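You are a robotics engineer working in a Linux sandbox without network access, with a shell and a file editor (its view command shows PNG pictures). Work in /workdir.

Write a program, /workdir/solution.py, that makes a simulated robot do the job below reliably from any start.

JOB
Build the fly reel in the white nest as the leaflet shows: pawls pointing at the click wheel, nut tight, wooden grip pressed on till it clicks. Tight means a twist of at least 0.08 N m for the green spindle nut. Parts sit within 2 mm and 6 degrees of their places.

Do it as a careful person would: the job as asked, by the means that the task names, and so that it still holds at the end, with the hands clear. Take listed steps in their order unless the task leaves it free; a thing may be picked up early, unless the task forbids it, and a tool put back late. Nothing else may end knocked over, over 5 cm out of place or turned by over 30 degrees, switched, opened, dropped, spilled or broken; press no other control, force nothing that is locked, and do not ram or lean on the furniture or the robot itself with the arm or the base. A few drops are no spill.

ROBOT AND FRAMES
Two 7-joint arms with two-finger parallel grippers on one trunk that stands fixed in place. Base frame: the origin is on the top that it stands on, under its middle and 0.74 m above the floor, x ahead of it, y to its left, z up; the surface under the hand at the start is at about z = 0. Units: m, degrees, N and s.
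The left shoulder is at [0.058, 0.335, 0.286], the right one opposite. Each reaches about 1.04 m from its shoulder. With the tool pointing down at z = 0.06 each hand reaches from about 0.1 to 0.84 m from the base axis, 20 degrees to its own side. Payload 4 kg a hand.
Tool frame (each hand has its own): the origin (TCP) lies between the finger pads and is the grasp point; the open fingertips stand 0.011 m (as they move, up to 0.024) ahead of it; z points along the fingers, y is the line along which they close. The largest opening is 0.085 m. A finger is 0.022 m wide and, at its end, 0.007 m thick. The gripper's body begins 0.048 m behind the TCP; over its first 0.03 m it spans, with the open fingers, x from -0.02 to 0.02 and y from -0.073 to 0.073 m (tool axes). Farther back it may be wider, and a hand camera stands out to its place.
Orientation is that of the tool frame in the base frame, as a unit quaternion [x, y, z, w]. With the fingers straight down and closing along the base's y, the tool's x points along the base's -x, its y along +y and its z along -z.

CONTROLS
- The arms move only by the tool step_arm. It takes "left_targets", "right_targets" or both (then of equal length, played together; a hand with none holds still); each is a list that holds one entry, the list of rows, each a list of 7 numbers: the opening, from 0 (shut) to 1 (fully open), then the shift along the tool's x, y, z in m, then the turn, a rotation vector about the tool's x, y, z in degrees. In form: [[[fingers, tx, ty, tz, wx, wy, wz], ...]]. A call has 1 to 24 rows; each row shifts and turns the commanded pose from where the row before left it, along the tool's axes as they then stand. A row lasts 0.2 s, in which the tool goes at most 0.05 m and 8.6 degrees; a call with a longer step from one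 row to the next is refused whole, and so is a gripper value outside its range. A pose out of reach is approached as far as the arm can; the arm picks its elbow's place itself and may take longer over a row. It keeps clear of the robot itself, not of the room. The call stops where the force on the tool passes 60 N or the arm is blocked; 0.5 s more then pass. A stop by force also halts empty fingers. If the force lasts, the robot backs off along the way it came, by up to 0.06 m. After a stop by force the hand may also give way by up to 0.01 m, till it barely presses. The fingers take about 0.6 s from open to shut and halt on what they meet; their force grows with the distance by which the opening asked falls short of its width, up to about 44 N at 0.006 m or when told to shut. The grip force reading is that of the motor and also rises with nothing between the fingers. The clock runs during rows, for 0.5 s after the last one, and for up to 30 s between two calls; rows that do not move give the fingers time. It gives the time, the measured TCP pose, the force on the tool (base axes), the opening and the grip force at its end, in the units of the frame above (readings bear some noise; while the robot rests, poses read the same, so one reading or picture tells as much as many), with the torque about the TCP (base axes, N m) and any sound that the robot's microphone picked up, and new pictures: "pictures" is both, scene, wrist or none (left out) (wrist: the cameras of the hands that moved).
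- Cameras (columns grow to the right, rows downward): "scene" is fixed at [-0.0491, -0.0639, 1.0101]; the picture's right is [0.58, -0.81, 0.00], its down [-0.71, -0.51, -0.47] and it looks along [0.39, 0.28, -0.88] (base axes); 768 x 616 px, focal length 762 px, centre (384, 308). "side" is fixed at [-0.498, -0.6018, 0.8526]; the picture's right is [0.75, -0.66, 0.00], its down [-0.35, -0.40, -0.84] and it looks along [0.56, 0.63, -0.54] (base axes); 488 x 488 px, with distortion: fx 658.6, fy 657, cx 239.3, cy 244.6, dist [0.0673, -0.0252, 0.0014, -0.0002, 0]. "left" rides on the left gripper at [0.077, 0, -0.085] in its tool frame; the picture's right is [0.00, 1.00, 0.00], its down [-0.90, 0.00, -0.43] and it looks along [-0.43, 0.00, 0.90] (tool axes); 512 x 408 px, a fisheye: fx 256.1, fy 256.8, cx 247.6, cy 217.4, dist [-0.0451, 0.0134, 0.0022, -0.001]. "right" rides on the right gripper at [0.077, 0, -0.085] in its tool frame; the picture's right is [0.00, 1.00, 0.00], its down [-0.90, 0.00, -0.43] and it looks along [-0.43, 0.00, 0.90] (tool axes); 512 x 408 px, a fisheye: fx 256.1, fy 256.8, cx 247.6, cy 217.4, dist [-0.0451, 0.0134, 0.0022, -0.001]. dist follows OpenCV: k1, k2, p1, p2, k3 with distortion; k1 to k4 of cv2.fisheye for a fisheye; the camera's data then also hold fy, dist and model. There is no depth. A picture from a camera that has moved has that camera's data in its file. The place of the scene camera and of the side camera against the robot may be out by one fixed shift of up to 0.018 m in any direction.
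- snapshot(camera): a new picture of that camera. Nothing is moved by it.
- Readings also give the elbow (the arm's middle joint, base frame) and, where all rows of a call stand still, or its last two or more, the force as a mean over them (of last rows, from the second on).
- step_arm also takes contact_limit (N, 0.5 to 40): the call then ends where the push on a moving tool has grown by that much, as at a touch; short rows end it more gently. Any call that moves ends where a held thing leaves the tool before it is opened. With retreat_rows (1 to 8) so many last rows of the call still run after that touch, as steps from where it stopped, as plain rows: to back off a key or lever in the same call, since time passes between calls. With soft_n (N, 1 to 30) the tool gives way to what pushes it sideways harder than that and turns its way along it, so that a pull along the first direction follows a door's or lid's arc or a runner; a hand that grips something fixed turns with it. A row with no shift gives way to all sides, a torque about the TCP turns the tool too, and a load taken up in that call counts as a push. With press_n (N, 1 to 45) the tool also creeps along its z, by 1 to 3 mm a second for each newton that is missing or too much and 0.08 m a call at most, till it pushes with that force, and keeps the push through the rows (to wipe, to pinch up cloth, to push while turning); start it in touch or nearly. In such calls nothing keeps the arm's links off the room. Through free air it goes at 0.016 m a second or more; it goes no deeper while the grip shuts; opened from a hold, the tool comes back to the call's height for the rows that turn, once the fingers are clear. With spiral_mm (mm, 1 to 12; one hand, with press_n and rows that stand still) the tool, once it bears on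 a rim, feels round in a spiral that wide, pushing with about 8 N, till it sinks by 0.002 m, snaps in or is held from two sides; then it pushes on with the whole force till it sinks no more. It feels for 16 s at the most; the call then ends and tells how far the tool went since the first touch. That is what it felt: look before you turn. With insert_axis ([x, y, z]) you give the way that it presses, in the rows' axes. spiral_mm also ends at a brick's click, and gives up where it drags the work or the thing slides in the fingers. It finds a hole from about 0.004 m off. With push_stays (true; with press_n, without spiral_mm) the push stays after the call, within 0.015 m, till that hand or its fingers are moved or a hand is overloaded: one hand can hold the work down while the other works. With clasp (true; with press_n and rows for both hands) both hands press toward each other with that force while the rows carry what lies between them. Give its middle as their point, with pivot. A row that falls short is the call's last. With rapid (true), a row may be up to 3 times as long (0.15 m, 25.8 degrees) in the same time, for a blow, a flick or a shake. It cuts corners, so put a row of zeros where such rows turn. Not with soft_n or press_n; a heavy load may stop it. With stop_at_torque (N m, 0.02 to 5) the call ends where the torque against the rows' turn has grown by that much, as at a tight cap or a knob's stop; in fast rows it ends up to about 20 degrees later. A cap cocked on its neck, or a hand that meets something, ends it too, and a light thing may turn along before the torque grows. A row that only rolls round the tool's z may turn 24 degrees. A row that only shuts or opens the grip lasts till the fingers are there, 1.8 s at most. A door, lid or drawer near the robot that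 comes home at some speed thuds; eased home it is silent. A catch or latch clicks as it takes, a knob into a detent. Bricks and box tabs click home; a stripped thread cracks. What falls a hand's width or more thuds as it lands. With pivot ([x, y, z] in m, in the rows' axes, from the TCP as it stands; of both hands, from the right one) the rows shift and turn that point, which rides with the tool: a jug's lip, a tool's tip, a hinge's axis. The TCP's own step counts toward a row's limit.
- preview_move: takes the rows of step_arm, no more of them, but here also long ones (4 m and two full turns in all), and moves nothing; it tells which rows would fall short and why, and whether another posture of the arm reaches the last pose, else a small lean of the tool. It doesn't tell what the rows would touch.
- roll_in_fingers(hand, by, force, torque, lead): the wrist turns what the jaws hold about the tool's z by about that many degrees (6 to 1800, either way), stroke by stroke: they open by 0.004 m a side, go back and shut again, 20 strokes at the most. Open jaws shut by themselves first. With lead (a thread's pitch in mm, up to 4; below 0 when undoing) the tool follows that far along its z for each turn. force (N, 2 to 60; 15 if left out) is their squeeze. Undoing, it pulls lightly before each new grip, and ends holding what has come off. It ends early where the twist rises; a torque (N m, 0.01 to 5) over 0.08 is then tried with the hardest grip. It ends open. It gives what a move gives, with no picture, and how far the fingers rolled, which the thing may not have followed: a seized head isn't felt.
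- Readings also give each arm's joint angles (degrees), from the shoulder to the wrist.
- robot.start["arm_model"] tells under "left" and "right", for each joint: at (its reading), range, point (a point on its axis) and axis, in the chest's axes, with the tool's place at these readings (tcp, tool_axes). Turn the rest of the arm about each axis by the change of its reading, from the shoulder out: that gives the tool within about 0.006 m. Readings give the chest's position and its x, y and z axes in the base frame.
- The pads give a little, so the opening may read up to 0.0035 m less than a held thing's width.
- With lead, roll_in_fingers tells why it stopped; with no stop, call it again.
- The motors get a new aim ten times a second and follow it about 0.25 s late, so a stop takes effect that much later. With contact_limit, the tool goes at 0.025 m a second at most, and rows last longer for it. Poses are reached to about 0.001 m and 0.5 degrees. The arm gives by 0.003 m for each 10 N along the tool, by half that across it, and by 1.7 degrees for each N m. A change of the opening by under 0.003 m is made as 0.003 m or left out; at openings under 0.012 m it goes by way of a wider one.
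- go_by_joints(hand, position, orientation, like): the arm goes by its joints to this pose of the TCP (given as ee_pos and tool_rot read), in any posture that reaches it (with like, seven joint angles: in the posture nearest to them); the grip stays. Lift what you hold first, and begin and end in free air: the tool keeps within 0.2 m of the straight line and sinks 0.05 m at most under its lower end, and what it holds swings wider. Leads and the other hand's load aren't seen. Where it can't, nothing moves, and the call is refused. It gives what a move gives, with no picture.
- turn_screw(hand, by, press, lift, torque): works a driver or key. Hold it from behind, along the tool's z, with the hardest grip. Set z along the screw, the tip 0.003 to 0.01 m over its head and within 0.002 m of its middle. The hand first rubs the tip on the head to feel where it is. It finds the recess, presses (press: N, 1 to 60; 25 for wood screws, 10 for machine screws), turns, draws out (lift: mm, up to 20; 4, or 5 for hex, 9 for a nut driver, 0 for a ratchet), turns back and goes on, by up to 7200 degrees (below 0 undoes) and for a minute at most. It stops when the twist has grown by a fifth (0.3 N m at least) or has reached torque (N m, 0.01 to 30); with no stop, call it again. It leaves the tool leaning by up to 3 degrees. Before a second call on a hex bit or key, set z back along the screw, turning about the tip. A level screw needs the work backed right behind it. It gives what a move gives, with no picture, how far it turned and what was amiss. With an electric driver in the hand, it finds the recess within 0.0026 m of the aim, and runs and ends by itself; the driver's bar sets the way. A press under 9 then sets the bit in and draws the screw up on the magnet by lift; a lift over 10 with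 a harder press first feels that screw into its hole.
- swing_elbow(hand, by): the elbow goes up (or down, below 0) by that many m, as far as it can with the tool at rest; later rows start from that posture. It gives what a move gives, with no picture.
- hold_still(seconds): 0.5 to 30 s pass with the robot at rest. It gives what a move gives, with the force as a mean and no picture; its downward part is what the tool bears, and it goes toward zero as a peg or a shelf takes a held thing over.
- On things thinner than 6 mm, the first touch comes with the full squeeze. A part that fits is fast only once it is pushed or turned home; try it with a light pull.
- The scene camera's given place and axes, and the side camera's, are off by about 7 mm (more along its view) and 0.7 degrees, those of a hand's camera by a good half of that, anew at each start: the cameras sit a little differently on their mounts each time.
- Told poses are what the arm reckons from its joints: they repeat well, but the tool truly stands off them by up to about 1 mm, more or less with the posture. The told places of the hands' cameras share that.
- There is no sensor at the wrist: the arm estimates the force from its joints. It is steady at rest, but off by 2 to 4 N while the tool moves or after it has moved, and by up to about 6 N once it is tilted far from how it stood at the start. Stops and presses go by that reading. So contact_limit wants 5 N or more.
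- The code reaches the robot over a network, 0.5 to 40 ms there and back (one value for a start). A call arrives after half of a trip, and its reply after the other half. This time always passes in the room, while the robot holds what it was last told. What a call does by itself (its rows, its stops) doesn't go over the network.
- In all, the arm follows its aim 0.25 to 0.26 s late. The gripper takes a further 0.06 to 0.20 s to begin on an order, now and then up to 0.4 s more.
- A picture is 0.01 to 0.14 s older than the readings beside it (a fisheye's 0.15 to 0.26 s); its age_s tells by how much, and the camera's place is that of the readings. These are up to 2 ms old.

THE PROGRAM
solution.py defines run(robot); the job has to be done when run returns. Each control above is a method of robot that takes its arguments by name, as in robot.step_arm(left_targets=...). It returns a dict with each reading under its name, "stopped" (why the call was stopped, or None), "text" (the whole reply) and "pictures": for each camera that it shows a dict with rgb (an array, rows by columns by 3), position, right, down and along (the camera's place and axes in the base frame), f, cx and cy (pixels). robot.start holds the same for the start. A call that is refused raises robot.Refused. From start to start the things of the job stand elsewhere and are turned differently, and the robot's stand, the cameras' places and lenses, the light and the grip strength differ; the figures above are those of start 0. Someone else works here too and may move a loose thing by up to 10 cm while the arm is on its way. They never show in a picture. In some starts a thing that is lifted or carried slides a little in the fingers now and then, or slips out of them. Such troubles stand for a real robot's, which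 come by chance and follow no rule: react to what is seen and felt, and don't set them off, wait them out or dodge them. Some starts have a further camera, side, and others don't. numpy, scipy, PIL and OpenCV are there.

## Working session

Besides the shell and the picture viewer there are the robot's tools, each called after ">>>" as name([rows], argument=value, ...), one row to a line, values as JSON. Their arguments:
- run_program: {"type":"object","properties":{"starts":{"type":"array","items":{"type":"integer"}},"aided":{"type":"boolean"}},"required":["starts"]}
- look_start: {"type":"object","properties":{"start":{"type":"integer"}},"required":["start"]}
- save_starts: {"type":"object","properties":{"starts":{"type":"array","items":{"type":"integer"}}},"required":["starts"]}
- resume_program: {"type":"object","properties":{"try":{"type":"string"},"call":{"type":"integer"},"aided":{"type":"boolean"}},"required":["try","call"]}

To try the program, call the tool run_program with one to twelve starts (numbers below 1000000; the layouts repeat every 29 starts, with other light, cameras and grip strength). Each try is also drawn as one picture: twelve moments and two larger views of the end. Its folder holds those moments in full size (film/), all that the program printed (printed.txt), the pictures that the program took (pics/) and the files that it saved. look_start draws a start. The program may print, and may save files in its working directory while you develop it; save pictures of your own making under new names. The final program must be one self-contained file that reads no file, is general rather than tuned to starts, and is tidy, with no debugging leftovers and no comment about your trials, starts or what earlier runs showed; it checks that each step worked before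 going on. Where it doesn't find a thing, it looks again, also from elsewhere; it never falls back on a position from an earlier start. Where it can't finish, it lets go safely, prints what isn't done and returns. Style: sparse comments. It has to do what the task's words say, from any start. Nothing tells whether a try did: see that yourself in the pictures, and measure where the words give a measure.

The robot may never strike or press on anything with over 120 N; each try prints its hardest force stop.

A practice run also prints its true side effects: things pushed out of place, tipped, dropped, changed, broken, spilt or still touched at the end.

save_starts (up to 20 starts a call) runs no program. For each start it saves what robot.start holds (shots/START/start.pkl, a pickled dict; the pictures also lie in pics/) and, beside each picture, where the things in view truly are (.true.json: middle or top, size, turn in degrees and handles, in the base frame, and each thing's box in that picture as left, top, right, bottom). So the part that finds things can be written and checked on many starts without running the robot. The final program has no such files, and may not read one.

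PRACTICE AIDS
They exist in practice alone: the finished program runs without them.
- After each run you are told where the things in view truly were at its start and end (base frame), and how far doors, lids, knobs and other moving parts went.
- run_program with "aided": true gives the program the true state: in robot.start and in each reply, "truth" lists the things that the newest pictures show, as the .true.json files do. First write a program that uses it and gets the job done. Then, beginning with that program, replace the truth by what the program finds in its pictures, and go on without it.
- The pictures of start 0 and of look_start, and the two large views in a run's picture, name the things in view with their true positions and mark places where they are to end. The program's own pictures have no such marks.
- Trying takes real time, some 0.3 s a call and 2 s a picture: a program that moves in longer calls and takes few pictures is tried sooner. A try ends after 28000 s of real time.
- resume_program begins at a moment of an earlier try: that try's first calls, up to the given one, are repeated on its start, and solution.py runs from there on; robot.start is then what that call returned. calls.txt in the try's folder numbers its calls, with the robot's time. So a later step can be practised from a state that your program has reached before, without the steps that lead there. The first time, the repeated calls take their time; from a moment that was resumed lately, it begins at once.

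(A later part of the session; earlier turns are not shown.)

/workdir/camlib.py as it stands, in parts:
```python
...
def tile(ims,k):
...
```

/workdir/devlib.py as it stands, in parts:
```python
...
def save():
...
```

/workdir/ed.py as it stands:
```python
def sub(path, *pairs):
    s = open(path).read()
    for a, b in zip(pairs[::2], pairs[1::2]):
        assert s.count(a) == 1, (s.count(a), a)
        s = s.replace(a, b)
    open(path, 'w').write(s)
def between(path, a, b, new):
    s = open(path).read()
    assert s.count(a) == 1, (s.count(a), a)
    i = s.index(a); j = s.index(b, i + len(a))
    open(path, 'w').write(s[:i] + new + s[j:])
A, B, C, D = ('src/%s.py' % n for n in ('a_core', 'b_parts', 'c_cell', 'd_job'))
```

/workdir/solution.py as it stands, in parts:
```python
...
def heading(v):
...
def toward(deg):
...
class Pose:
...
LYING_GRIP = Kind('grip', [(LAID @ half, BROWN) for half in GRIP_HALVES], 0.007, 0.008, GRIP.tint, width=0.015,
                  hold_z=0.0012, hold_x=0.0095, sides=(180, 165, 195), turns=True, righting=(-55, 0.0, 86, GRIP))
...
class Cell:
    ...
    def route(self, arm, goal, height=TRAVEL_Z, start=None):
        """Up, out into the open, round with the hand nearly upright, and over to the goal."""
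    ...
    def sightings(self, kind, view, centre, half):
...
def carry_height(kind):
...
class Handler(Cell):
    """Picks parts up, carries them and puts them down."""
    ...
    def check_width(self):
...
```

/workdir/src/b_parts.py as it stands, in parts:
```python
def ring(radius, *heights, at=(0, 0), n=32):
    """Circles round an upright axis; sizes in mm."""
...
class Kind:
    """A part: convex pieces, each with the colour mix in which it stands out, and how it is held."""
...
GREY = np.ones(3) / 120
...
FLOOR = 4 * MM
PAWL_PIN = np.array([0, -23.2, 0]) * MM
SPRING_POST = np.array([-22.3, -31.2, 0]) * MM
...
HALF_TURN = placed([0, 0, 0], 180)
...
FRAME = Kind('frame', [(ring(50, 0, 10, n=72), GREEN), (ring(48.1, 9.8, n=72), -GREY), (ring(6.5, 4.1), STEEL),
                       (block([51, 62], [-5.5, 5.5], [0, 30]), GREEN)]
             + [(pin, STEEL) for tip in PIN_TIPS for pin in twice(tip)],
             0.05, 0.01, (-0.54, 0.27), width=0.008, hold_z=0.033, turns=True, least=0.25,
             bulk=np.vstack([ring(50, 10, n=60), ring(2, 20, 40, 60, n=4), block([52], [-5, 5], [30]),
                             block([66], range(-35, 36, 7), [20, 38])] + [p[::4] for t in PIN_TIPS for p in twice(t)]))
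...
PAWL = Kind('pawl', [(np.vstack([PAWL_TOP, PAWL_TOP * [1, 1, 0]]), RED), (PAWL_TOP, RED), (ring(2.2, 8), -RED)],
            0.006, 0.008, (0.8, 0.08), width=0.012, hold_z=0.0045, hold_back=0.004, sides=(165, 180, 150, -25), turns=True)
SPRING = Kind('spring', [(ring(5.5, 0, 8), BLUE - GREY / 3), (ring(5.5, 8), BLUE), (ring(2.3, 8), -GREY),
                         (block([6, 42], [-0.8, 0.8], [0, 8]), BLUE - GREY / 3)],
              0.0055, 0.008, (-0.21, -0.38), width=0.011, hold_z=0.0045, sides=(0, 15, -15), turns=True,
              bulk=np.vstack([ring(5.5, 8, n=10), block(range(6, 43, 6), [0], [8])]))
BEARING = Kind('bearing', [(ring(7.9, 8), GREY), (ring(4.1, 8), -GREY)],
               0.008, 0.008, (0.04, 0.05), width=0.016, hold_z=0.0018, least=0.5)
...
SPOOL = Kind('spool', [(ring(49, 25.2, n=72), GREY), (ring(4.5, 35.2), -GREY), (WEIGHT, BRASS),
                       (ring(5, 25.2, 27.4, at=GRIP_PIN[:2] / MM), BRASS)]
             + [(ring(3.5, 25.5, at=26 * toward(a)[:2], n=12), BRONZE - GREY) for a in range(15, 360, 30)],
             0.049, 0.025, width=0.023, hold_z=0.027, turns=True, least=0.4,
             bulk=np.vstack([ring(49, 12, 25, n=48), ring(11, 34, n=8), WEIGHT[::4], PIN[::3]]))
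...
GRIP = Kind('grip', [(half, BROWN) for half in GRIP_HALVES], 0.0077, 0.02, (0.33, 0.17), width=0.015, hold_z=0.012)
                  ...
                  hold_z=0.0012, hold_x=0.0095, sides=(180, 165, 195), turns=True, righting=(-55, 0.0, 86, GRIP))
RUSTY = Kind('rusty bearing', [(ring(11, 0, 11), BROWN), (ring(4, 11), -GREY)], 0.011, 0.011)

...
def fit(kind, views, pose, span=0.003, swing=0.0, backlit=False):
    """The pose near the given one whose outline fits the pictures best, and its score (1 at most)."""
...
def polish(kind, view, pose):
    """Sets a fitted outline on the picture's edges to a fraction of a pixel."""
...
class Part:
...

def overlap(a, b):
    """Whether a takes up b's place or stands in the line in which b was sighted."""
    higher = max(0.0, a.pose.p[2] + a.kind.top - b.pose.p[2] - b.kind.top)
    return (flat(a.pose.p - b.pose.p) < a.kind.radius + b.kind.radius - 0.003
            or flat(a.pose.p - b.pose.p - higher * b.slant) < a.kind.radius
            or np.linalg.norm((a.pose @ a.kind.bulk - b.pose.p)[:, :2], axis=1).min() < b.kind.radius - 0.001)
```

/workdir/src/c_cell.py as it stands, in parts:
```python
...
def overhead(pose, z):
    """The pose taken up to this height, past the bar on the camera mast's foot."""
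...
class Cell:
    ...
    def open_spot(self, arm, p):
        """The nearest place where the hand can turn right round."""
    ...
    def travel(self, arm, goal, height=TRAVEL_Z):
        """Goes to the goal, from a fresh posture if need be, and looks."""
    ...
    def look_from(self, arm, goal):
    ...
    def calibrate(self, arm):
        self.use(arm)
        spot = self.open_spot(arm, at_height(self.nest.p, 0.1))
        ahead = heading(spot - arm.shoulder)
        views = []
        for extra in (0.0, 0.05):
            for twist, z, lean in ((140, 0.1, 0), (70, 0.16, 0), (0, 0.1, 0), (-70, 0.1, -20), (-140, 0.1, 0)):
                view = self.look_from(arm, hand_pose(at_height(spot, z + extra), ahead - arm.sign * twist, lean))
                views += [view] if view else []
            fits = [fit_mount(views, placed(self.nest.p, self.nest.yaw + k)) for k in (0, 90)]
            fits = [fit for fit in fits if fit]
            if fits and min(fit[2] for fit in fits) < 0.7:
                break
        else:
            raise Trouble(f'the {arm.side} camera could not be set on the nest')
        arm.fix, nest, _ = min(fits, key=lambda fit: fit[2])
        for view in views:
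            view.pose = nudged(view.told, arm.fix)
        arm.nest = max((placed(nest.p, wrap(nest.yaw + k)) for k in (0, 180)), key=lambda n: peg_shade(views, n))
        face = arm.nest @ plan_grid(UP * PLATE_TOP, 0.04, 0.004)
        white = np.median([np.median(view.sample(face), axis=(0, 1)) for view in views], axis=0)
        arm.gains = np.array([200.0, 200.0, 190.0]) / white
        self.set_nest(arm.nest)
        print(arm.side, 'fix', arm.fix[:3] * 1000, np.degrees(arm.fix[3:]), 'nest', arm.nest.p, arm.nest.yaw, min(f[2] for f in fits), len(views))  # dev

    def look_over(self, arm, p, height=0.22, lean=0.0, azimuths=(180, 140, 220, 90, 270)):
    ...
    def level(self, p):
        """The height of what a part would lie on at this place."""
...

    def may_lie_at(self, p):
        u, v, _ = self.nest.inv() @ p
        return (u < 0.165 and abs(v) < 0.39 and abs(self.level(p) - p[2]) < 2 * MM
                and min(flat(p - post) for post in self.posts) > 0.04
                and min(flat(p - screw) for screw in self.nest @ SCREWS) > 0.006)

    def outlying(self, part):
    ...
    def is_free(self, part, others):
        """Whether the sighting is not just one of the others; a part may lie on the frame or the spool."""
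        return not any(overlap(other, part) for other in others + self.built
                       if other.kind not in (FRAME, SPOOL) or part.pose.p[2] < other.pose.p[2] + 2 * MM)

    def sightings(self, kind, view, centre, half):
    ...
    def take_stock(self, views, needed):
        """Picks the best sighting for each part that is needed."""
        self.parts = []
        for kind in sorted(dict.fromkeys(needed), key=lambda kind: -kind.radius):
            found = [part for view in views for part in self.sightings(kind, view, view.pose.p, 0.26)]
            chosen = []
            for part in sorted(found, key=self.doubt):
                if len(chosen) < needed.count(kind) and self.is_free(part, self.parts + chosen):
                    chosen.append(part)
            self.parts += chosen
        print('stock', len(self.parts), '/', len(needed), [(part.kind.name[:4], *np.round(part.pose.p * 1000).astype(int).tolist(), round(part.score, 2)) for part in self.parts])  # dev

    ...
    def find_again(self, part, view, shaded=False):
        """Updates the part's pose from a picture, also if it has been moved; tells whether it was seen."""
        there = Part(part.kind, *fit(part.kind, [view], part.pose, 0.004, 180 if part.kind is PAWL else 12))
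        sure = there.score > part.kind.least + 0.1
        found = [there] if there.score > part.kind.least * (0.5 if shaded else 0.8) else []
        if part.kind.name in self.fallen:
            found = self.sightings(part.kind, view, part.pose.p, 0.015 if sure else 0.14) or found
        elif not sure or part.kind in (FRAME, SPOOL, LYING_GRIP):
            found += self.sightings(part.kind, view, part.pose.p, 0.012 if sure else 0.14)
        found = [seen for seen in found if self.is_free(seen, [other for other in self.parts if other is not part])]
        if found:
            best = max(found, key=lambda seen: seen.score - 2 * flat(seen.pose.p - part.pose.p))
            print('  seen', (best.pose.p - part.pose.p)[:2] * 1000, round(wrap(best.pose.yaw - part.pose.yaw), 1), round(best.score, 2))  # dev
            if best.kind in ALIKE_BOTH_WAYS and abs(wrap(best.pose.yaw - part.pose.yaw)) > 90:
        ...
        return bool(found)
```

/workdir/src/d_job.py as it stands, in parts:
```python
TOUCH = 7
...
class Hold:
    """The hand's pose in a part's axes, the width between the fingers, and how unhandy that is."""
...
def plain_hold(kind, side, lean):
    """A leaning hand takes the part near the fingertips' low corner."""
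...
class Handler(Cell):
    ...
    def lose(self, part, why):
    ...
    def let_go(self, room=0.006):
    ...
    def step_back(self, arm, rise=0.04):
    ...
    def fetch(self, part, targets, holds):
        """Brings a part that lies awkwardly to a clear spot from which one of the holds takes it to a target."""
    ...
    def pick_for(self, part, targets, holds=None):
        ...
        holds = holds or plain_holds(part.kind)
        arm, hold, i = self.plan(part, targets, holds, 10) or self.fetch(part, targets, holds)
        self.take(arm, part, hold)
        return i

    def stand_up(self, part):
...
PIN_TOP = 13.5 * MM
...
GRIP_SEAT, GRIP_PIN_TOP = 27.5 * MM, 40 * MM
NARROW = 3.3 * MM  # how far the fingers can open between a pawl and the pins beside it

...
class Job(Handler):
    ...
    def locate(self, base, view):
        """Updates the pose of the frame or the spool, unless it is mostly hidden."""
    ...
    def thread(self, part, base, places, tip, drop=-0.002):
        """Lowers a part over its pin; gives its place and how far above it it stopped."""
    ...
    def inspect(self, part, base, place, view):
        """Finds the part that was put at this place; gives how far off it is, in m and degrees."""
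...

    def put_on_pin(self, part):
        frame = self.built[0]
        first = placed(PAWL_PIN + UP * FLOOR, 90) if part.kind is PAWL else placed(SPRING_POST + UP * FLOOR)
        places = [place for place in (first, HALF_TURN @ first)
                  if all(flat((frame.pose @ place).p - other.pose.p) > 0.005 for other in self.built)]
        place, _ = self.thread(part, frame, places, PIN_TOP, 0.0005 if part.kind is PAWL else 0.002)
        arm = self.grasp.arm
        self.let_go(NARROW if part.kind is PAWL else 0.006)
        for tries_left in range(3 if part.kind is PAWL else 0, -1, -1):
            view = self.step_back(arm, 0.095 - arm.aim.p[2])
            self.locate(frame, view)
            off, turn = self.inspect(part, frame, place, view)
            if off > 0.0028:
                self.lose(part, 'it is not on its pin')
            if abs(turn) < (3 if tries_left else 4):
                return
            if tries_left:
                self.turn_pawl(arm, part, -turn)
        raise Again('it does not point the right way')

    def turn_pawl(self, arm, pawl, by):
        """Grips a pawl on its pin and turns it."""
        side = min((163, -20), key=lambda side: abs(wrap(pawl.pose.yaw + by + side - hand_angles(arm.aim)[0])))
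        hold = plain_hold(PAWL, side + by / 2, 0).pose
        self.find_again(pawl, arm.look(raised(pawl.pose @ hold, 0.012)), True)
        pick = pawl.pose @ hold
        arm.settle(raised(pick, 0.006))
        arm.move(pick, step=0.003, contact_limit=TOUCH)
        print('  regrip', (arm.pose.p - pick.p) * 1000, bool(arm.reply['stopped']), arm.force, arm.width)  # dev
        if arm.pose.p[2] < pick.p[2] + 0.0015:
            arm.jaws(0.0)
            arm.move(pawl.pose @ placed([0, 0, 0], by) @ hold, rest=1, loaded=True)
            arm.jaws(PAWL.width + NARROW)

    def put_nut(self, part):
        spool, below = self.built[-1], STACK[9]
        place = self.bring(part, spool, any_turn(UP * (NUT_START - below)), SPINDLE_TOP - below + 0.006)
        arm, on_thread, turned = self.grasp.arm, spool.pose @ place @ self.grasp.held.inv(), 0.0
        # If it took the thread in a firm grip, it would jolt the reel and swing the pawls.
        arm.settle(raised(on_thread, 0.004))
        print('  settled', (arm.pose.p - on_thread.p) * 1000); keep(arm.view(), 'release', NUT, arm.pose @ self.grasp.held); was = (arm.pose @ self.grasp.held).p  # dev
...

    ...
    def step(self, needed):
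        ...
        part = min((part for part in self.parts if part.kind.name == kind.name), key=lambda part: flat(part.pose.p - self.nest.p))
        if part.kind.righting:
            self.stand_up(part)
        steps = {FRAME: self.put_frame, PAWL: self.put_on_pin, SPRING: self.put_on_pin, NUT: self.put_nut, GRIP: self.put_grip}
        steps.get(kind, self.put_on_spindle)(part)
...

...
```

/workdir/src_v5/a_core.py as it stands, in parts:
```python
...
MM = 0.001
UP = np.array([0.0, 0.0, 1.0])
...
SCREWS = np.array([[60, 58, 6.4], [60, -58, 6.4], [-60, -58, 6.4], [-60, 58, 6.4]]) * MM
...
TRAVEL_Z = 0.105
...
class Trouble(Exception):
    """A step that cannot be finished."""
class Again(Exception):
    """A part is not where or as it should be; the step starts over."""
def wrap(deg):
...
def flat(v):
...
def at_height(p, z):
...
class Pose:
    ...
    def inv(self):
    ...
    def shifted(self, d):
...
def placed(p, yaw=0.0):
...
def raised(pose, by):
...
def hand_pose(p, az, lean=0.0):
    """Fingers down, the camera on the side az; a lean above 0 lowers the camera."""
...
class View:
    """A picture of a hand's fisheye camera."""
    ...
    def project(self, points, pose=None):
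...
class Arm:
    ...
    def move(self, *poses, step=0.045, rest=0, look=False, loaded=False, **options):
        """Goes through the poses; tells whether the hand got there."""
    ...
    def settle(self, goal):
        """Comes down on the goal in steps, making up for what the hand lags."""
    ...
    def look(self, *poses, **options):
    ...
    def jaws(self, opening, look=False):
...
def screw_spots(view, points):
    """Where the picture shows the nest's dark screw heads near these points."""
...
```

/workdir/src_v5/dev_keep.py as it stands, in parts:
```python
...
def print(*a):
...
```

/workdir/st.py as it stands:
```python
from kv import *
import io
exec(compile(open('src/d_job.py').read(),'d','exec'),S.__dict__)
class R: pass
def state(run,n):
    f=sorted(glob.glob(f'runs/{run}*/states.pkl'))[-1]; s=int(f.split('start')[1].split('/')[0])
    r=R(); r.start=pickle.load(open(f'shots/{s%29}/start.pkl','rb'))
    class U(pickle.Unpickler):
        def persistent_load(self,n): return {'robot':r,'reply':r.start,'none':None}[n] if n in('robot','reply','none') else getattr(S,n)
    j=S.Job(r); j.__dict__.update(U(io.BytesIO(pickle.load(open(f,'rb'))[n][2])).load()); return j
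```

```bash
cd /workdir && grep -h " fix " runs/03[4-9]*/log.txt runs/04*/log.txt | awk '{print $1, $(NF-1), $NF}' | sort -k2 -n | tail -8; cat > t.py <<'E'
from sv import *
run='045_start64'; d='runs/'+run; j=state(run,1); arm=j.arms[1]; views=[]
for f in sorted(glob.glob(d+'/pics/*_left.json'))[1:6]:
    pic=json.load(open(f)); pic['rgb']=cv2.imread(f[:-4]+'png')[...,::-1]
    views.append(S.View(pic,arm.fix,np.ones(3)))
ims=[]
for v in views:
    im=v.rgb.astype(np.uint8).copy(); sp=S.screw_spots(v,arm.nest@S.SCREWS)
    print({k:(v.project(arm.nest@S.SCREWS[k])-uv).round(1) for k,uv in sp.items()})
    for uv in sp.values(): cv2.circle(im,tuple(uv.round().astype(int).tolist()),9,(255,0,0),1)
    ims.append(im)
save('a',tile(ims,3))
E
python3 t.py
```

```text
right 0.25699968085007185 5
left 0.2589719511874591 5
left 0.2692651332737341 5
left 0.31313610386981167 5
right 0.32684838966174823 5
left 0.41650506785890684 5
left 0.4488163700096947 5
left 0.5177291802225852 5
{0: array([0.1, 1.2]), 1: array([0.3, 1.2]), 2: array([-0.1,  1.2]), 3: array([-0. ,  1.1])}
{0: array([0.1, 0. ]), 1: array([-0.1,  0. ]), 2: array([-0.2, -0. ]), 3: array([0. , 0.2])}
{0: array([ 0.5, -0.3]), 1: array([ 0.6, -0.2]), 2: array([0.4, 0.2]), 3: array([ 0.4, -0.1])}
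{0: array([ 0.1, -0.1]), 1: array([-0. , -0.1]), 2: array([ 0.1, -0.2])}
{0: array([-0.5, -0.4]), 1: array([-0.5, -0.4]), 2: array([-0.5, -0.6]), 3: array([-0.6, -0.6])}
```

View /workdir/v/a.png

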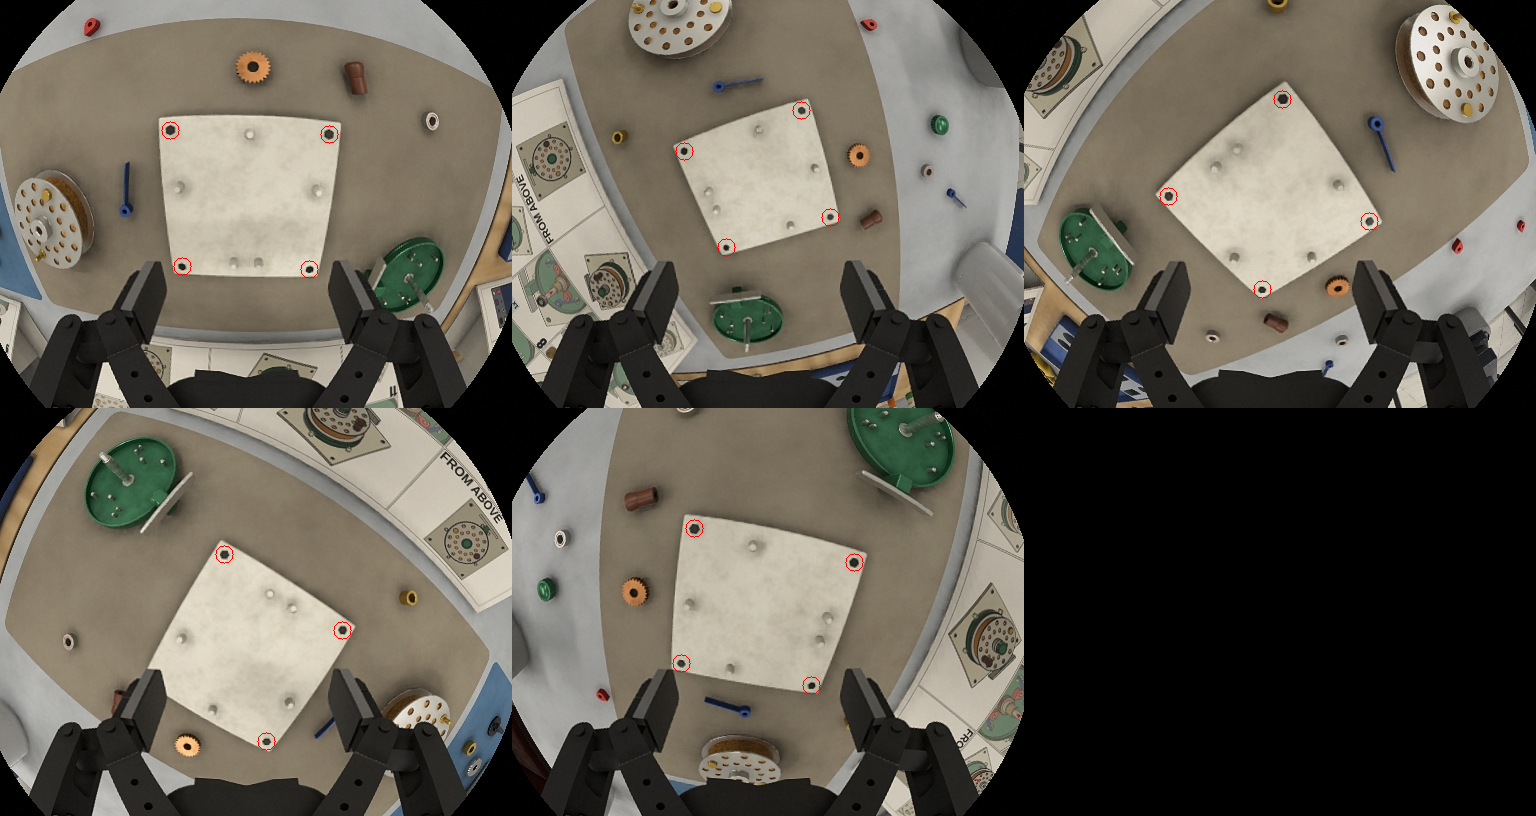

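```bash
cd /workdir && python3 - <<'E'
from ed import *
sub(B,'''    higher = max(0.0, a.pose.p[2] + a.kind.top - b.pose.p[2] - b.kind.top)
''','''    higher = a.pose.p[2] + a.kind.top - b.pose.p[2] - b.kind.top
''','''def overlap(a, b):''','''def perch(part, views):
    """The part's pose, raised along its line of sight to where the pictures agree; it may have landed on something."""
    def agreement(z):
        scores = sorted(fit(part.kind, [view], part.pose.shifted(z * part.slant), 0.0005)[1] for view in views)
        return np.mean(scores[-4:]) - 0.03 * (z > 0)

    return part.pose.shifted(max([0.0, *np.arange(0.003, 0.016, 0.0015)], key=agreement) * part.slant)


def overlap(a, b):''')
sub(C,'''            for twist, z, lean in ((140, 0.1, 0), (70, 0.16, 0), (0, 0.1, 0), (-70, 0.1, -20), (-140, 0.1, 0)):
                view = self.look_from(arm, hand_pose(at_height(spot, z + extra), ahead - arm.sign * twist, lean))
''','''            for twist, y, lean in ((140, 0, 0), (70, 0.06, 0), (0, 0, 0), (0, -0.06, 0), (-70, 0, -20), (-140, 0, 0)):
                p = self.open_spot(arm, spot + [0, y, abs(y) + extra])
                view = self.look_from(arm, hand_pose(p, ahead - arm.sign * twist, lean))
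''',
'''    def may_lie_at(self, p):
        u, v, _ = self.nest.inv() @ p
        return (u < 0.165 and abs(v) < 0.39 and abs(self.level(p) - p[2]) < 2 * MM
                and min(flat(p - post) for post in self.posts) > 0.04
                and min(flat(p - screw) for screw in self.nest @ SCREWS) > 0.006)
''','''    def perched(self, part):
        return part.pose.p[2] > self.level(part.pose.p) + 2 * MM

    def may_lie_at(self, p):
        u, v, _ = self.nest.inv() @ p
        return (u < 0.165 and abs(v) < 0.39 and abs(self.level(p) - p[2]) < 2 * MM
                and min(flat(p - post) for post in self.posts) > 0.04)
''',
'''        """Whether the sighting is not just one of the others; a part may lie on the frame or the spool."""
        return not any(overlap(other, part) for other in others + self.built
                       if other.kind not in (FRAME, SPOOL) or part.pose.p[2] < other.pose.p[2] + 2 * MM)
''','''        """Whether the sighting is not just a screw, one of the others or a fitted part that looks like it."""
        screws = [Part(SCREW, placed(p)) for p in self.nest @ SCREWS]
        alike = [other for other in self.built + screws
                 if other.kind.name == part.kind.name or not {other.kind.name, part.kind.name} & {PAWL.name, SPRING.name}]
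        return not any(overlap(other, part) for other in others + alike
                       if other.kind not in (FRAME, SPOOL) or part.pose.p[2] < other.pose.p[2] + 2 * MM)
''',
'''key=lambda kind: -kind.radius):''','''key=lambda kind: (kind in (GRIP, BEARING), -kind.radius)):''',
'''        """Picks the best sighting for each part that is needed."""''','''        """Picks the best sighting for each part that is needed, the large and the brightly coloured ones first."""''',
'''                    chosen.append(part)
''','''                    chosen.append(replace(part, pose=perch(part, views)) if part.pose.p[2] else part)
''',
'''        if part.kind.name in self.fallen:
            found =''','''        if self.perched(part) and found or part in self.built:
            pass
        elif part.kind.name in self.fallen:
            found =''',
'''if self.is_free(seen, [other for other in self.parts if other is not part])]''',
'''if seen is there or self.is_free(seen, [other for other in self.parts if other is not part])]''')
sub(B,'''RUSTY = Kind(''','''SCREW = Kind('screw', [(ring(4, 0), -GREY)], 0.005)
RUSTY = Kind(''')
sub(D,'''        arm, hold, i = self.plan(part, targets, holds, 10) or self.fetch(part, targets, holds)
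''','''        arm, hold, i = not self.perched(part) and self.plan(part, targets, holds, 10) or self.fetch(part, targets, holds)
''')
between(D,'''    def put_on_pin(self, part):''','''    def put_nut''','''    def put_on_pin(self, part):
        frame = self.built[0]
        places = [place for place in PINNED[part.kind]
                  if all(flat((frame.pose @ place).p - other.pose.p) > 0.005 for other in self.built)]
        place, _ = self.thread(part, frame, places, PIN_TOP, 0.0005 if part.kind is PAWL else 0.002)
        arm = self.grasp.arm
        self.let_go(NARROW if part.kind is PAWL else 0.006)
        view = self.step_back(arm, 0.095 - arm.aim.p[2])
        self.locate(frame, view)
        off, turn = self.inspect(part, frame, place, view)
        if off > 0.0028:
            self.lose(part, 'it is not on its pin')
        if abs(self.aim_pawl(part, place, turn) if part.kind is PAWL else turn) > 4:
            raise Again('it does not point the right way')

    def aim_pawl(self, pawl, place, turn):
        """Turns a pawl on its pin with the fingertips' corners till it points at the wheel; gives how far it is off."""
        frame = self.built[0]
        holds = [Hold(raised(plain_hold(PAWL, side, 30 if side > 90 else -30).pose, 0.003), PAWL.width, room=0.005)
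                 for side in (165, 180, 150, 195, -25, 25)]
        for _ in range(3):
            plan = abs(turn) > 3 and self.plan(pawl, [frame.pose @ place], holds, 20)
            if not plan:
                break
            arm, hold, _ = plan
            self.travel(arm, overhead(pawl.pose @ hold.pose, TRAVEL_Z))
            self.inspect(pawl, frame, place, arm.look(raised(pawl.pose @ hold.pose, 0.012), contact_limit=TOUCH))
            pick = pawl.pose @ hold.pose
            arm.settle(raised(pick, 0.006))
            arm.move(pick, step=0.003, contact_limit=TOUCH)
            print('  regrip', (arm.pose.p - pick.p) * 1000, bool(arm.reply['stopped']), arm.force, arm.width)  # dev
            if arm.pose.p[2] < pick.p[2] + 0.0015:
                arm.jaws(0.0)
                arm.move(pawl.pose @ placed([0, 0, 0], -turn) @ hold.pose, rest=1, loaded=True)
                arm.jaws(hold.opening)
            view = self.step_back(arm, 0.095 - arm.aim.p[2])
            self.locate(frame, view)
            turn = self.inspect(pawl, frame, place, view)[1]
        return turn

    def check_pawls(self):
        """A part that fell may have struck the pawls; the spool is about to cover them."""
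        frame = self.built[0]
        for pawl in self.built[2:4]:
            view = self.look_over(self.arms[1], frame.pose.p, 0.12, azimuths=(0, 180, 30, -30))
            if view:
                self.locate(frame, view)
                place = min(PINNED[PAWL], key=lambda place: flat((frame.pose @ place).p - pawl.pose.p))
                pawl.pose = polish(PAWL, view, fit(PAWL, [view], frame.pose @ place, 0.003, 180)[0])
                print('  pawl', wrap(pawl.pose.yaw - (frame.pose @ place).yaw))  # dev
                if abs(self.aim_pawl(pawl, place, wrap(pawl.pose.yaw - (frame.pose @ place).yaw))) > 6:
                    raise Trouble('a pawl no longer points at the click wheel')

''')
sub(D,'''NARROW = 3.3''','''PINNED = {kind: [place, HALF_TURN @ place]
          for kind, place in ((PAWL, placed(PAWL_PIN + UP * FLOOR, 90)), (SPRING, placed(SPRING_POST + UP * FLOOR)))}
NARROW = 3.3''',
'''        if part.kind.righting:
            self.stand_up(part)
''','''        if len(part.failed) > 3:
            self.mirages.append(part)
            self.lose(part, 'it could not be gripped')
        if part.kind.righting:
            self.stand_up(part)
        if kind is SPOOL and self.fallen:
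            self.check_pawls()
''')
E
sed -n '/def find_again/,$p' src/c_cell.py
```

```text
    def find_again(self, part, view, shaded=False):
        """Updates the part's pose from a picture, also if it has been moved; tells whether it was seen."""
        there = Part(part.kind, *fit(part.kind, [view], part.pose, 0.004, 180 if part.kind is PAWL else 12))
        sure = there.score > part.kind.least + 0.1
        found = [there] if there.score > part.kind.least * (0.5 if shaded else 0.8) else []
        if self.perched(part) and found or part in self.built:
            pass
        elif part.kind.name in self.fallen:
            found = self.sightings(part.kind, view, part.pose.p, 0.015 if sure else 0.14) or found
        elif not sure or part.kind in (FRAME, SPOOL, LYING_GRIP):
            found += self.sightings(part.kind, view, part.pose.p, 0.012 if sure else 0.14)
        found = [seen for seen in found if seen is there or self.is_free(seen, [other for other in self.parts if other is not part])]
        if found:
            best = max(found, key=lambda seen: seen.score - 2 * flat(seen.pose.p - part.pose.p))
            print('  seen', (best.pose.p - part.pose.p)[:2] * 1000, round(wrap(best.pose.yaw - part.pose.yaw), 1), round(best.score, 2))  # dev
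            if best.kind in ALIKE_BOTH_WAYS and abs(wrap(best.pose.yaw - part.pose.yaw)) > 90:
                best.pose = best.pose @ HALF_TURN
            if best.kind is SPOOL:
                best.pose = pin_side(view, best.pose)
            part.kind, part.pose = best.kind, polish(PAWL, view, best.pose) if best.kind is PAWL else best.pose
        return bool(found)
```

```bash
cd /workdir && python3 - <<'E'
from ed import *
between(C,'''        if self.perched(part) and found or part in self.built:''','''        if found:
            best''','''        fallen = part.kind.name in self.fallen and not self.perched(part)
        if fallen or not sure or part.kind in (FRAME, SPOOL, LYING_GRIP) and not self.perched(part):
            others = [other for other in self.parts if other is not part]
            sighted = [seen for seen in self.sightings(part.kind, view, part.pose.p, 0.014 if sure else 0.14)
                       if self.is_free(seen, others)]
            found = sighted if fallen and sighted else found + sighted
''')
E
cat > x_drop.py <<'E'

DROP = {'steps': (1, 3, 4, 5, 6, 7, 8, 10, 11), 'done': set(), 'rng': None}
_carry = Handler.carry
def carry(self, over):
    n = len(self.built)
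    if DROP['rng'] is None: DROP['rng'] = np.random.default_rng(int(abs(self.nest.p[0] * 1e7)))
    if n in DROP['steps'] and n not in DROP['done'] and flat(over.p - self.nest.p) < 0.06:
        DROP['done'].add(n); rng = DROP['rng']
        arm, part = self.grasp.arm, self.grasp.part
        goal = over @ self.grasp.held.inv()
        way = toward(heading(goal.p - arm.aim.p) + rng.uniform(-30, 30))
        back = rng.uniform(0.012, 0.07)
        p = at_height(goal.p - way * back, max(carry_height(part.kind), goal.p[2]))
        arm.move(raised(arm.aim, 0.012), step=0.006)
        arm.move(*self.route(arm, Pose(p, goal.R), carry_height(part.kind)))
        arm.jaws(self.grasp.width + 0.012); arm.jaws(0.0, look=True)
        T = [t for t in arm.reply.get('truth') or [] if part.kind.name.split()[-1] == t['name'].split()[-1] and 'centre' in t]
        t = min(T, key=lambda t: min([-flat(np.array(t['centre']) - b.pose.p) for b in self.built if b.kind is part.kind] + [0]) * 0 + flat(np.array(t['centre']) - p), default=None)
        print('The DROP', part.kind.name, (self.nest.inv() @ p * 1000).round(), [((self.nest.inv() @ t['centre'] * 1000).round().tolist(), t['tilt']) for t in T if flat(np.array(t['centre']) - p) < 0.12])
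        self.check_width()
    return _carry(self, over)
Handler.carry = carry
E
./mk.sh && cat x_drop.py >> solution.py
```

```text
1684 solution.py
```

>>> run_program(starts=[67,73,74,75], aided=true)

```text
start 67: the program ran to its end; ended at 1365 s after 480 calls; force stops 0; side effects: none; picture: runs/050_start67/film.png
truly, at the start (base frame, m): fly reel frame middle [0.398, 0.245, 0.031], turned 166.0 degrees; bronze click wheel middle [0.104, 0.061, 0.004], turned -5.0 degrees; red pawl middle [0.242, -0.201, 0.004], turned -121.0 degrees; pawl spring middle [0.264, -0.136, 0.004], turned -88.0 degrees; small spool bearing middle [0.31, 0.323, 0.004], turned 164.0 degrees; red pawl middle [0.137, -0.071, 0.004], turned -20.0 degrees; pawl spring middle [0.456, 0.11, 0.004], turned -146.0 degrees; small spool bearing middle [0.148, 0.182, 0.004], turned 28.0 degrees; brass bearing spacer middle [0.11, 0.262, 0.007], turned -125.0 degrees; fly reel spool middle [0.379, -0.1, 0.02], turned -123.0 degrees; green spindle nut middle [0.202, 0.028, 0.007], turned 73.0 degrees; wooden grip middle [0.235, 0.141, 0.007], turned 71.0 degrees; fly reel leaflet middle [0.604, 0.031, 0.133], turned -96.0 degrees; knurled rotor nut middle [0.335, -0.287, 0.007], turned -96.0 degrees; winged drag nut middle [0.38, -0.342, 0.01], turned -96.0 degrees; rusty bearing middle [0.266, -0.28, 0.006], turned -96.0 degrees
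truly, at the end (base frame, m): fly reel frame middle [0.329, 0.059, 0.042], turned -89.0 degrees; bronze click wheel middle [0.32, 0.057, 0.021], turned -175.0 degrees; red pawl middle [0.32, 0.036, 0.021], turned -97.0 degrees; pawl spring middle [0.278, -0.144, 0.004], turned -114.0 degrees; small spool bearing middle [0.31, 0.323, 0.004], turned 164.0 degrees; red pawl middle [0.32, 0.078, 0.019], turned 101.0 degrees; pawl spring middle [0.344, 0.049, 0.021], turned 35.0 degrees; small spool bearing middle [0.148, 0.182, 0.004], turned 28.0 degrees; brass bearing spacer middle [0.11, 0.262, 0.007], turned -125.0 degrees; fly reel spool middle [0.379, -0.1, 0.02], turned -123.0 degrees; green spindle nut middle [0.202, 0.028, 0.007], turned 73.0 degrees; wooden grip middle [0.235, 0.141, 0.007], turned 71.0 degrees; gear brush middle [0.176, 0.772, 0.045], turned -96.0 degrees; green cleaner flask middle [0.181, 0.828, 0.04], turned -96.0 degrees; orange wax stick middle [0.247, 0.785, 0.028], turned -96.0 degrees; pink swab carton middle [0.162, 0.639, 0.031], turned -96.0 degrees
The DROP click wheel [-36. -17. 105.] [([-20.0, -4.0, 14.0], 180)]
The click wheel once more: it slipped out of the fingers.
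The click wheel once more: the fingers met something.
The click wheel once more: the fingers did not get it.
The click wheel once more: it lay elsewhere.
The click wheel once more: it had to be moved first.
The DROP pawl [ -1. -86. 105.] [([-2.0, -86.0, 5.0], 90), ([-3.0, 21.0, 14.0], 0)]
The pawl once more: it slipped out of the fingers.
The pawl once more: it had to be moved first.
The DROP spring [ 30.  -3. 105.] [([8.0, -13.0, 19.0], 90)]
The spring once more: it slipped out of the fingers.
The spring once more: the fingers met something.
The spring once more: it seemed to lie out of reach.
The spring once more: it lay elsewhere.
The spring once more: it lay elsewhere.
The spring once more: it seemed to lie out of reach.
The spring once more: the fingers did not get it.
The spring once more: it was not where it had been seen.
The spring once more: the fingers met something.
The spring once more: the fingers met something.
The spring once more: the fingers met something.
The spring once more: it lay elsewhere.
The spring once more: the fingers met something.
The spring once more: it could not be gripped.
The spring once more: the fingers met something.
The spring once more: the fingers did not get it.
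Not done: the spring could not be fitted. Still to fit: spring, spring, bearing, spacer, bearing, spool, nut, grip
The verdict: 11 seen; frame z 0.042 tilt 6 odd: [('bronze click wheel', np.float64(6.1), 0, 174), ('red pawl', np.float64(7.2), 8.0, 174), ('pawl spring', np.float64(173.9), 26.0, 0), ('small spool bearing', np.float64(268.3), 0, 0), ('red pawl', np.float64(5.6), 10.0, 6), ('pawl spring', np.float64(33.6), 57.0, 91), ('small spool bearing', np.float64(216.6), 0, 0), ('brass bearing spacer', np.float64(297.7), 0, 0), ('fly reel spool', np.float64(166.8), 35.0, 0), ('green spindle nut', np.float64(137.4), 0, 0), ('wooden grip', np.float64(161.8), 0, 86)]

start 73: the program ran to its end; ended at 1635 s after 668 calls; force stops 0; side effects: none; picture: runs/050_start73/film.png
truly, at the start (base frame, m): fly reel frame middle [0.38, 0.36, 0.031], turned 7.0 degrees; bronze click wheel middle [0.237, 0.056, 0.004], turned -106.0 degrees; red pawl middle [0.064, 0.057, 0.004], turned 4.0 degrees; pawl spring middle [0.269, 0.333, 0.004], turned -125.0 degrees; small spool bearing middle [0.191, 0.251, 0.004], turned -86.0 degrees; red pawl middle [0.211, 0.005, 0.004], turned 135.0 degrees; pawl spring middle [0.169, -0.066, 0.004], turned 172.0 degrees; small spool bearing middle [0.24, 0.242, 0.004], turned 180.0 degrees; brass bearing spacer middle [0.292, 0.404, 0.007], turned -15.0 degrees; fly reel spool middle [0.405, -0.019, 0.02], turned -38.0 degrees; green spindle nut middle [0.14, 0.258, 0.007], turned -118.0 degrees; wooden grip middle [0.18, 0.087, 0.007], turned -59.0 degrees; fly reel leaflet middle [0.602, 0.168, 0.133], turned -87.0 degrees; knurled rotor nut middle [0.384, -0.187, 0.007], turned -87.0 degrees; care kit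 leaflet middle [0.516, 0.725, 0.133], turned -87.0 degrees; rusty bearing middle [0.314, -0.19, 0.006], turned -87.0 degrees
truly, at the end (base frame, m): fly reel frame middle [0.336, 0.157, 0.037], turned -88.0 degrees; bronze click wheel middle [0.328, 0.157, 0.016], turned -70.0 degrees; red pawl middle [0.328, 0.135, 0.014], turned -88.0 degrees; pawl spring middle [0.331, 0.188, 0.014], turned -89.0 degrees; small spool bearing middle [0.191, 0.251, 0.004], turned -86.0 degrees; red pawl middle [0.329, 0.178, 0.014], turned 145.0 degrees; pawl spring middle [0.325, 0.125, 0.014], turned -88.0 degrees; small spool bearing middle [0.328, 0.157, 0.023], turned 172.0 degrees; brass bearing spacer middle [0.365, 0.149, 0.017], turned 108.0 degrees; fly reel spool middle [0.405, -0.019, 0.02], turned -38.0 degrees; green spindle nut middle [0.14, 0.258, 0.007], turned -118.0 degrees; wooden grip middle [0.18, 0.087, 0.007], turned -59.0 degrees; gear brush middle [0.067, 0.836, 0.045], turned -87.0 degrees; green cleaner flask middle [0.064, 0.892, 0.04], turned -87.0 degrees; yellow grease jar middle [0.07, 0.778, 0.021], turned -87.0 degrees; pink swab carton middle [0.073, 0.703, 0.031], turned -87.0 degrees
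The DROP click wheel [-22. -13. 105.] [([-21.0, -13.0, 14.0], 0)]
The click wheel once more: it slipped out of the fingers.
The click wheel once more: it lay elsewhere.
The click wheel once more: it lay elsewhere.
The click wheel once more: it had to be moved first.
The pawl once more: it had to be moved first.
The DROP pawl [-10. -64. 105.] [([-3.0, 21.0, 14.0], 0)]
The pawl once more: it slipped out of the fingers.
The DROP spring [-17.  19. 105.] [([-36.0, 5.0, 18.0], 169)]
The spring once more: it slipped out of the fingers.
The left arm keeps its posture.
The spring once more: the hand did not get there.
The spring once more: it had to be moved first.
The spring once more: the fingers did not get it.
The DROP spring [-65. -55. 105.] [([3.0, 31.0, 14.0], 180), ([-96.0, -12.0, 3.0], 90)]
The spring once more: it slipped out of the fingers.
The spring once more: the fingers met something.
The spring once more: the fingers met something.
The spring once more: the fingers did not get it.
The spring once more: it lay elsewhere.
The spring once more: the fingers did not get it.
The spring once more: it could not be gripped.
The spring once more: it lay elsewhere.
The spring once more: the fingers did not get it.
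The spring once more: it lay elsewhere.
The spring once more: it slipped out of the fingers.
The spring once more: the fingers did not get it.
The spring once more: the fingers did not get it.
The spring once more: it slipped out of the fingers.
The DROP bearing [-36.  16. 105.] [([-30.0, -7.0, 14.0], 180)]
The bearing once more: it slipped out of the fingers.
The bearing once more: it slipped out of the fingers.
The DROP spacer [  5.  23. 106.] [([35.0, -10.0, 17.0], 90)]
The spacer once more: it slipped out of the fingers.
The spacer once more: it seemed to lie out of reach.
Not done: the spacer lies out of reach. Still to fit: spacer, bearing, spool, nut, grip
The verdict: 11 seen; frame z 0.037 tilt 0 odd: [('pawl spring', np.float64(0.1), 1.0, 180), ('small spool bearing', np.float64(167.4), 0, 0), ('red pawl', np.float64(1.7), 53.0, 0), ('small spool bearing', np.float64(0.3), 0, 180), ('brass bearing spacer', np.float64(41.4), 0, 90), ('fly reel spool', np.float64(193.0), 50.0, 0), ('green spindle nut', np.float64(221.5), 0, 0), ('wooden grip', np.float64(162.0), 0, 86)]

start 74: the program ran to its end; ended at 384 s after 139 calls; force stops 0; side effects: fly click on the floor; picture: runs/050_start74/film.png
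truly, at the start (base frame, m): fly reel frame middle [0.35, 0.415, 0.031], turned 170.0 degrees; bronze click wheel middle [0.177, 0.075, 0.004], turned -164.0 degrees; red pawl middle [0.268, 0.053, 0.004], turned -133.0 degrees; pawl spring middle [0.199, 0.013, 0.004], turned -84.0 degrees; small spool bearing middle [0.159, 0.375, 0.004], turned -55.0 degrees; red pawl middle [0.115, -0.028, 0.004], turned 119.0 degrees; pawl spring middle [0.446, -0.116, 0.004], turned 120.0 degrees; small spool bearing middle [0.347, 0.299, 0.004], turned 135.0 degrees; brass bearing spacer middle [0.386, 0.281, 0.007], turned -74.0 degrees; fly reel spool middle [0.404, 0.057, 0.02], turned -54.0 degrees; green spindle nut middle [0.118, 0.171, 0.007], turned -89.0 degrees; wooden grip middle [0.269, 0.302, 0.007], turned -54.0 degrees; knurled rotor nut middle [0.417, -0.163, 0.007], turned -84.0 degrees; winged drag nut middle [0.473, -0.207, 0.01], turned -84.0 degrees; rusty bearing middle [0.348, -0.171, 0.006], turned -84.0 degrees; bearing retainer middle [0.404, -0.225, 0.005], turned -84.0 degrees
truly, at the end (base frame, m): fly reel frame middle [0.347, 0.176, 0.037], turned -83.0 degrees; bronze click wheel middle [0.733, -0.372, -0.736], turned 104.0 degrees; red pawl middle [0.268, 0.053, 0.004], turned -133.0 degrees; pawl spring middle [0.199, 0.013, 0.004], turned -84.0 degrees; small spool bearing middle [0.159, 0.375, 0.004], turned -55.0 degrees; red pawl middle [0.115, -0.028, 0.004], turned 119.0 degrees; pawl spring middle [0.446, -0.116, 0.004], turned 120.0 degrees; small spool bearing middle [0.347, 0.299, 0.004], turned 135.0 degrees; brass bearing spacer middle [0.386, 0.281, 0.007], turned -74.0 degrees; fly reel spool middle [0.404, 0.057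, 0.02], turned -54.0 degrees; green spindle nut middle [0.118, 0.171, 0.007], turned -89.0 degrees; wooden grip middle [0.269, 0.302, 0.007], turned -54.0 degrees; orange wax stick middle [0.101, 0.865, 0.028], turned -84.0 degrees; care kit leaflet middle [0.489, 0.756, 0.133], turned -84.0 degrees; care kit case middle [0.237, 0.682, 0.012], turned -84.0 degrees
The frame once more: it slid in the fingers.
The DROP click wheel [-58. -31. 105.] []
The click wheel once more: it slipped out of the fingers.
Not done: no click wheel is to be seen. Still to fit: click wheel, pawl, pawl, spring, spring, bearing, spacer, bearing, spool, nut, grip
The verdict: 11 seen; frame z 0.037 tilt 0 odd: [('bronze click wheel', np.float64(1009.4), 0, 180), ('red pawl', np.float64(125.4), 50.0, 0), ('pawl spring', np.float64(191.6), 1.0, 0), ('small spool bearing', np.float64(269.8), 0, 0), ('red pawl', np.float64(290.8), 22.0, 0), ('pawl spring', np.float64(281.0), 23.0, 0), ('small spool bearing', np.float64(125.7), 0, 0), ('brass bearing spacer', np.float64(119.0), 0, 0), ('fly reel spool', np.float64(136.3), 29.0, 0), ('green spindle nut', np.float64(228.8), 0, 0), ('wooden grip', np.float64(189.0), 0, 86)]

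start 75: the program ran to its end; ended at 1787 s after 607 calls; force stops 0; side effects: none; picture: runs/050_start75/film.png
truly, at the start (base frame, m): fly reel frame middle [0.431, 0.276, 0.031], turned -97.0 degrees; bronze click wheel middle [0.121, 0.049, 0.004], turned 153.0 degrees; red pawl middle [0.147, -0.068, 0.004], turned -81.0 degrees; pawl spring middle [0.506, 0.169, 0.004], turned 40.0 degrees; small spool bearing middle [0.143, -0.009, 0.004], turned 116.0 degrees; red pawl middle [0.162, -0.133, 0.004], turned -127.0 degrees; pawl spring middle [0.227, -0.019, 0.004], turned -150.0 degrees; small spool bearing middle [0.351, 0.164, 0.004], turned 81.0 degrees; brass bearing spacer middle [0.252, 0.102, 0.007], turned 111.0 degrees; fly reel spool middle [0.345, -0.172, 0.02], turned 144.0 degrees; green spindle nut middle [0.133, 0.175, 0.007], turned 30.0 degrees; wooden grip middle [0.212, 0.056, 0.007], turned -150.0 degrees; fly reel leaflet middle [0.625, 0.006, 0.133], turned -96.0 degrees; knurled rotor nut middle [0.354, -0.311, 0.007], turned -96.0 degrees; rusty bearing middle [0.284, -0.303, 0.006], turned -96.0 degrees; care kit leaflet middle [0.628, 0.569, 0.133], turned -96.0 degrees
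truly, at the end (base frame, m): fly reel frame middle [0.361, 0.035, 0.037], turned -96.0 degrees; bronze click wheel middle [0.353, 0.035, 0.016], turned 177.0 degrees; red pawl middle [0.351, 0.015, 0.014], turned -95.0 degrees; pawl spring middle [0.506, 0.169, 0.004], turned 40.0 degrees; small spool bearing middle [0.143, -0.009, 0.004], turned 116.0 degrees; red pawl middle [0.222, -0.008, 0.005], turned 154.0 degrees; pawl spring middle [0.232, -0.013, 0.01], turned 153.0 degrees; small spool bearing middle [0.351, 0.164, 0.004], turned 81.0 degrees; brass bearing spacer middle [0.252, 0.102, 0.007], turned 111.0 degrees; fly reel spool middle [0.345, -0.172, 0.02], turned 144.0 degrees; green spindle nut middle [0.133, 0.175, 0.007], turned 30.0 degrees; wooden grip middle [0.212, 0.056, 0.007], turned -150.0 degrees; gear brush middle [0.202, 0.75, 0.045], turned -96.0 degrees; green cleaner flask middle [0.208, 0.806, 0.04], turned -96.0 degrees; orange wax stick middle [0.274, 0.762, 0.028], turned -96.0 degrees; yellow grease jar middle [0.195, 0.692, 0.021], turned -96.0 degrees
The click wheel once more: it lay elsewhere.
The DROP click wheel [-36.  -1. 105.] [([-34.0, -1.0, 14.0], 0)]
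The click wheel once more: it slipped out of the fingers.
The click wheel once more: it had to be moved first.
The DROP pawl [-25. -33. 105.] [([-2.0, -21.0, 14.0], 0), ([-106.0, -76.0, 4.0], 0)]
The pawl once more: it slipped out of the fingers.
The pawl once more: it slid in the fingers.
The pawl once more: it did not stay where it was put.
The pawl once more: it was not where it had been seen.
The pawl once more: it was not where it had been seen.
The pawl once more: it was not where it had been seen.
The pawl once more: it was not where it had been seen.
The pawl once more: the fingers did not get it.
The pawl once more: it was not where it had been seen.
The pawl once more: it had to be moved first.
The pawl once more: the fingers met something.
The pawl once more: the fingers met something.
The pawl once more: the fingers met something.
The pawl once more: the fingers met something.
The pawl once more: it could not be gripped.
The pawl once more: it had to be moved first.
Not done: the pawl could not be fitted. Still to fit: pawl, spring, spring, bearing, spacer, bearing, spool, nut, grip
The verdict: 11 seen; frame z 0.037 tilt 0 odd: [('pawl spring', np.float64(178.5), 44.0, 0), ('small spool bearing', np.float64(215.6), 0, 0), ('red pawl', np.float64(131.1), 70.0, 90), ('pawl spring', np.float64(115.3), 69.0, 90), ('small spool bearing', np.float64(129.6), 0, 0), ('brass bearing spacer', np.float64(123.8), 0, 0), ('fly reel spool', np.float64(209.0), 120.0, 0), ('green spindle nut', np.float64(267.0), 0, 0), ('wooden grip', np.float64(158.5), 0, 86)]
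```

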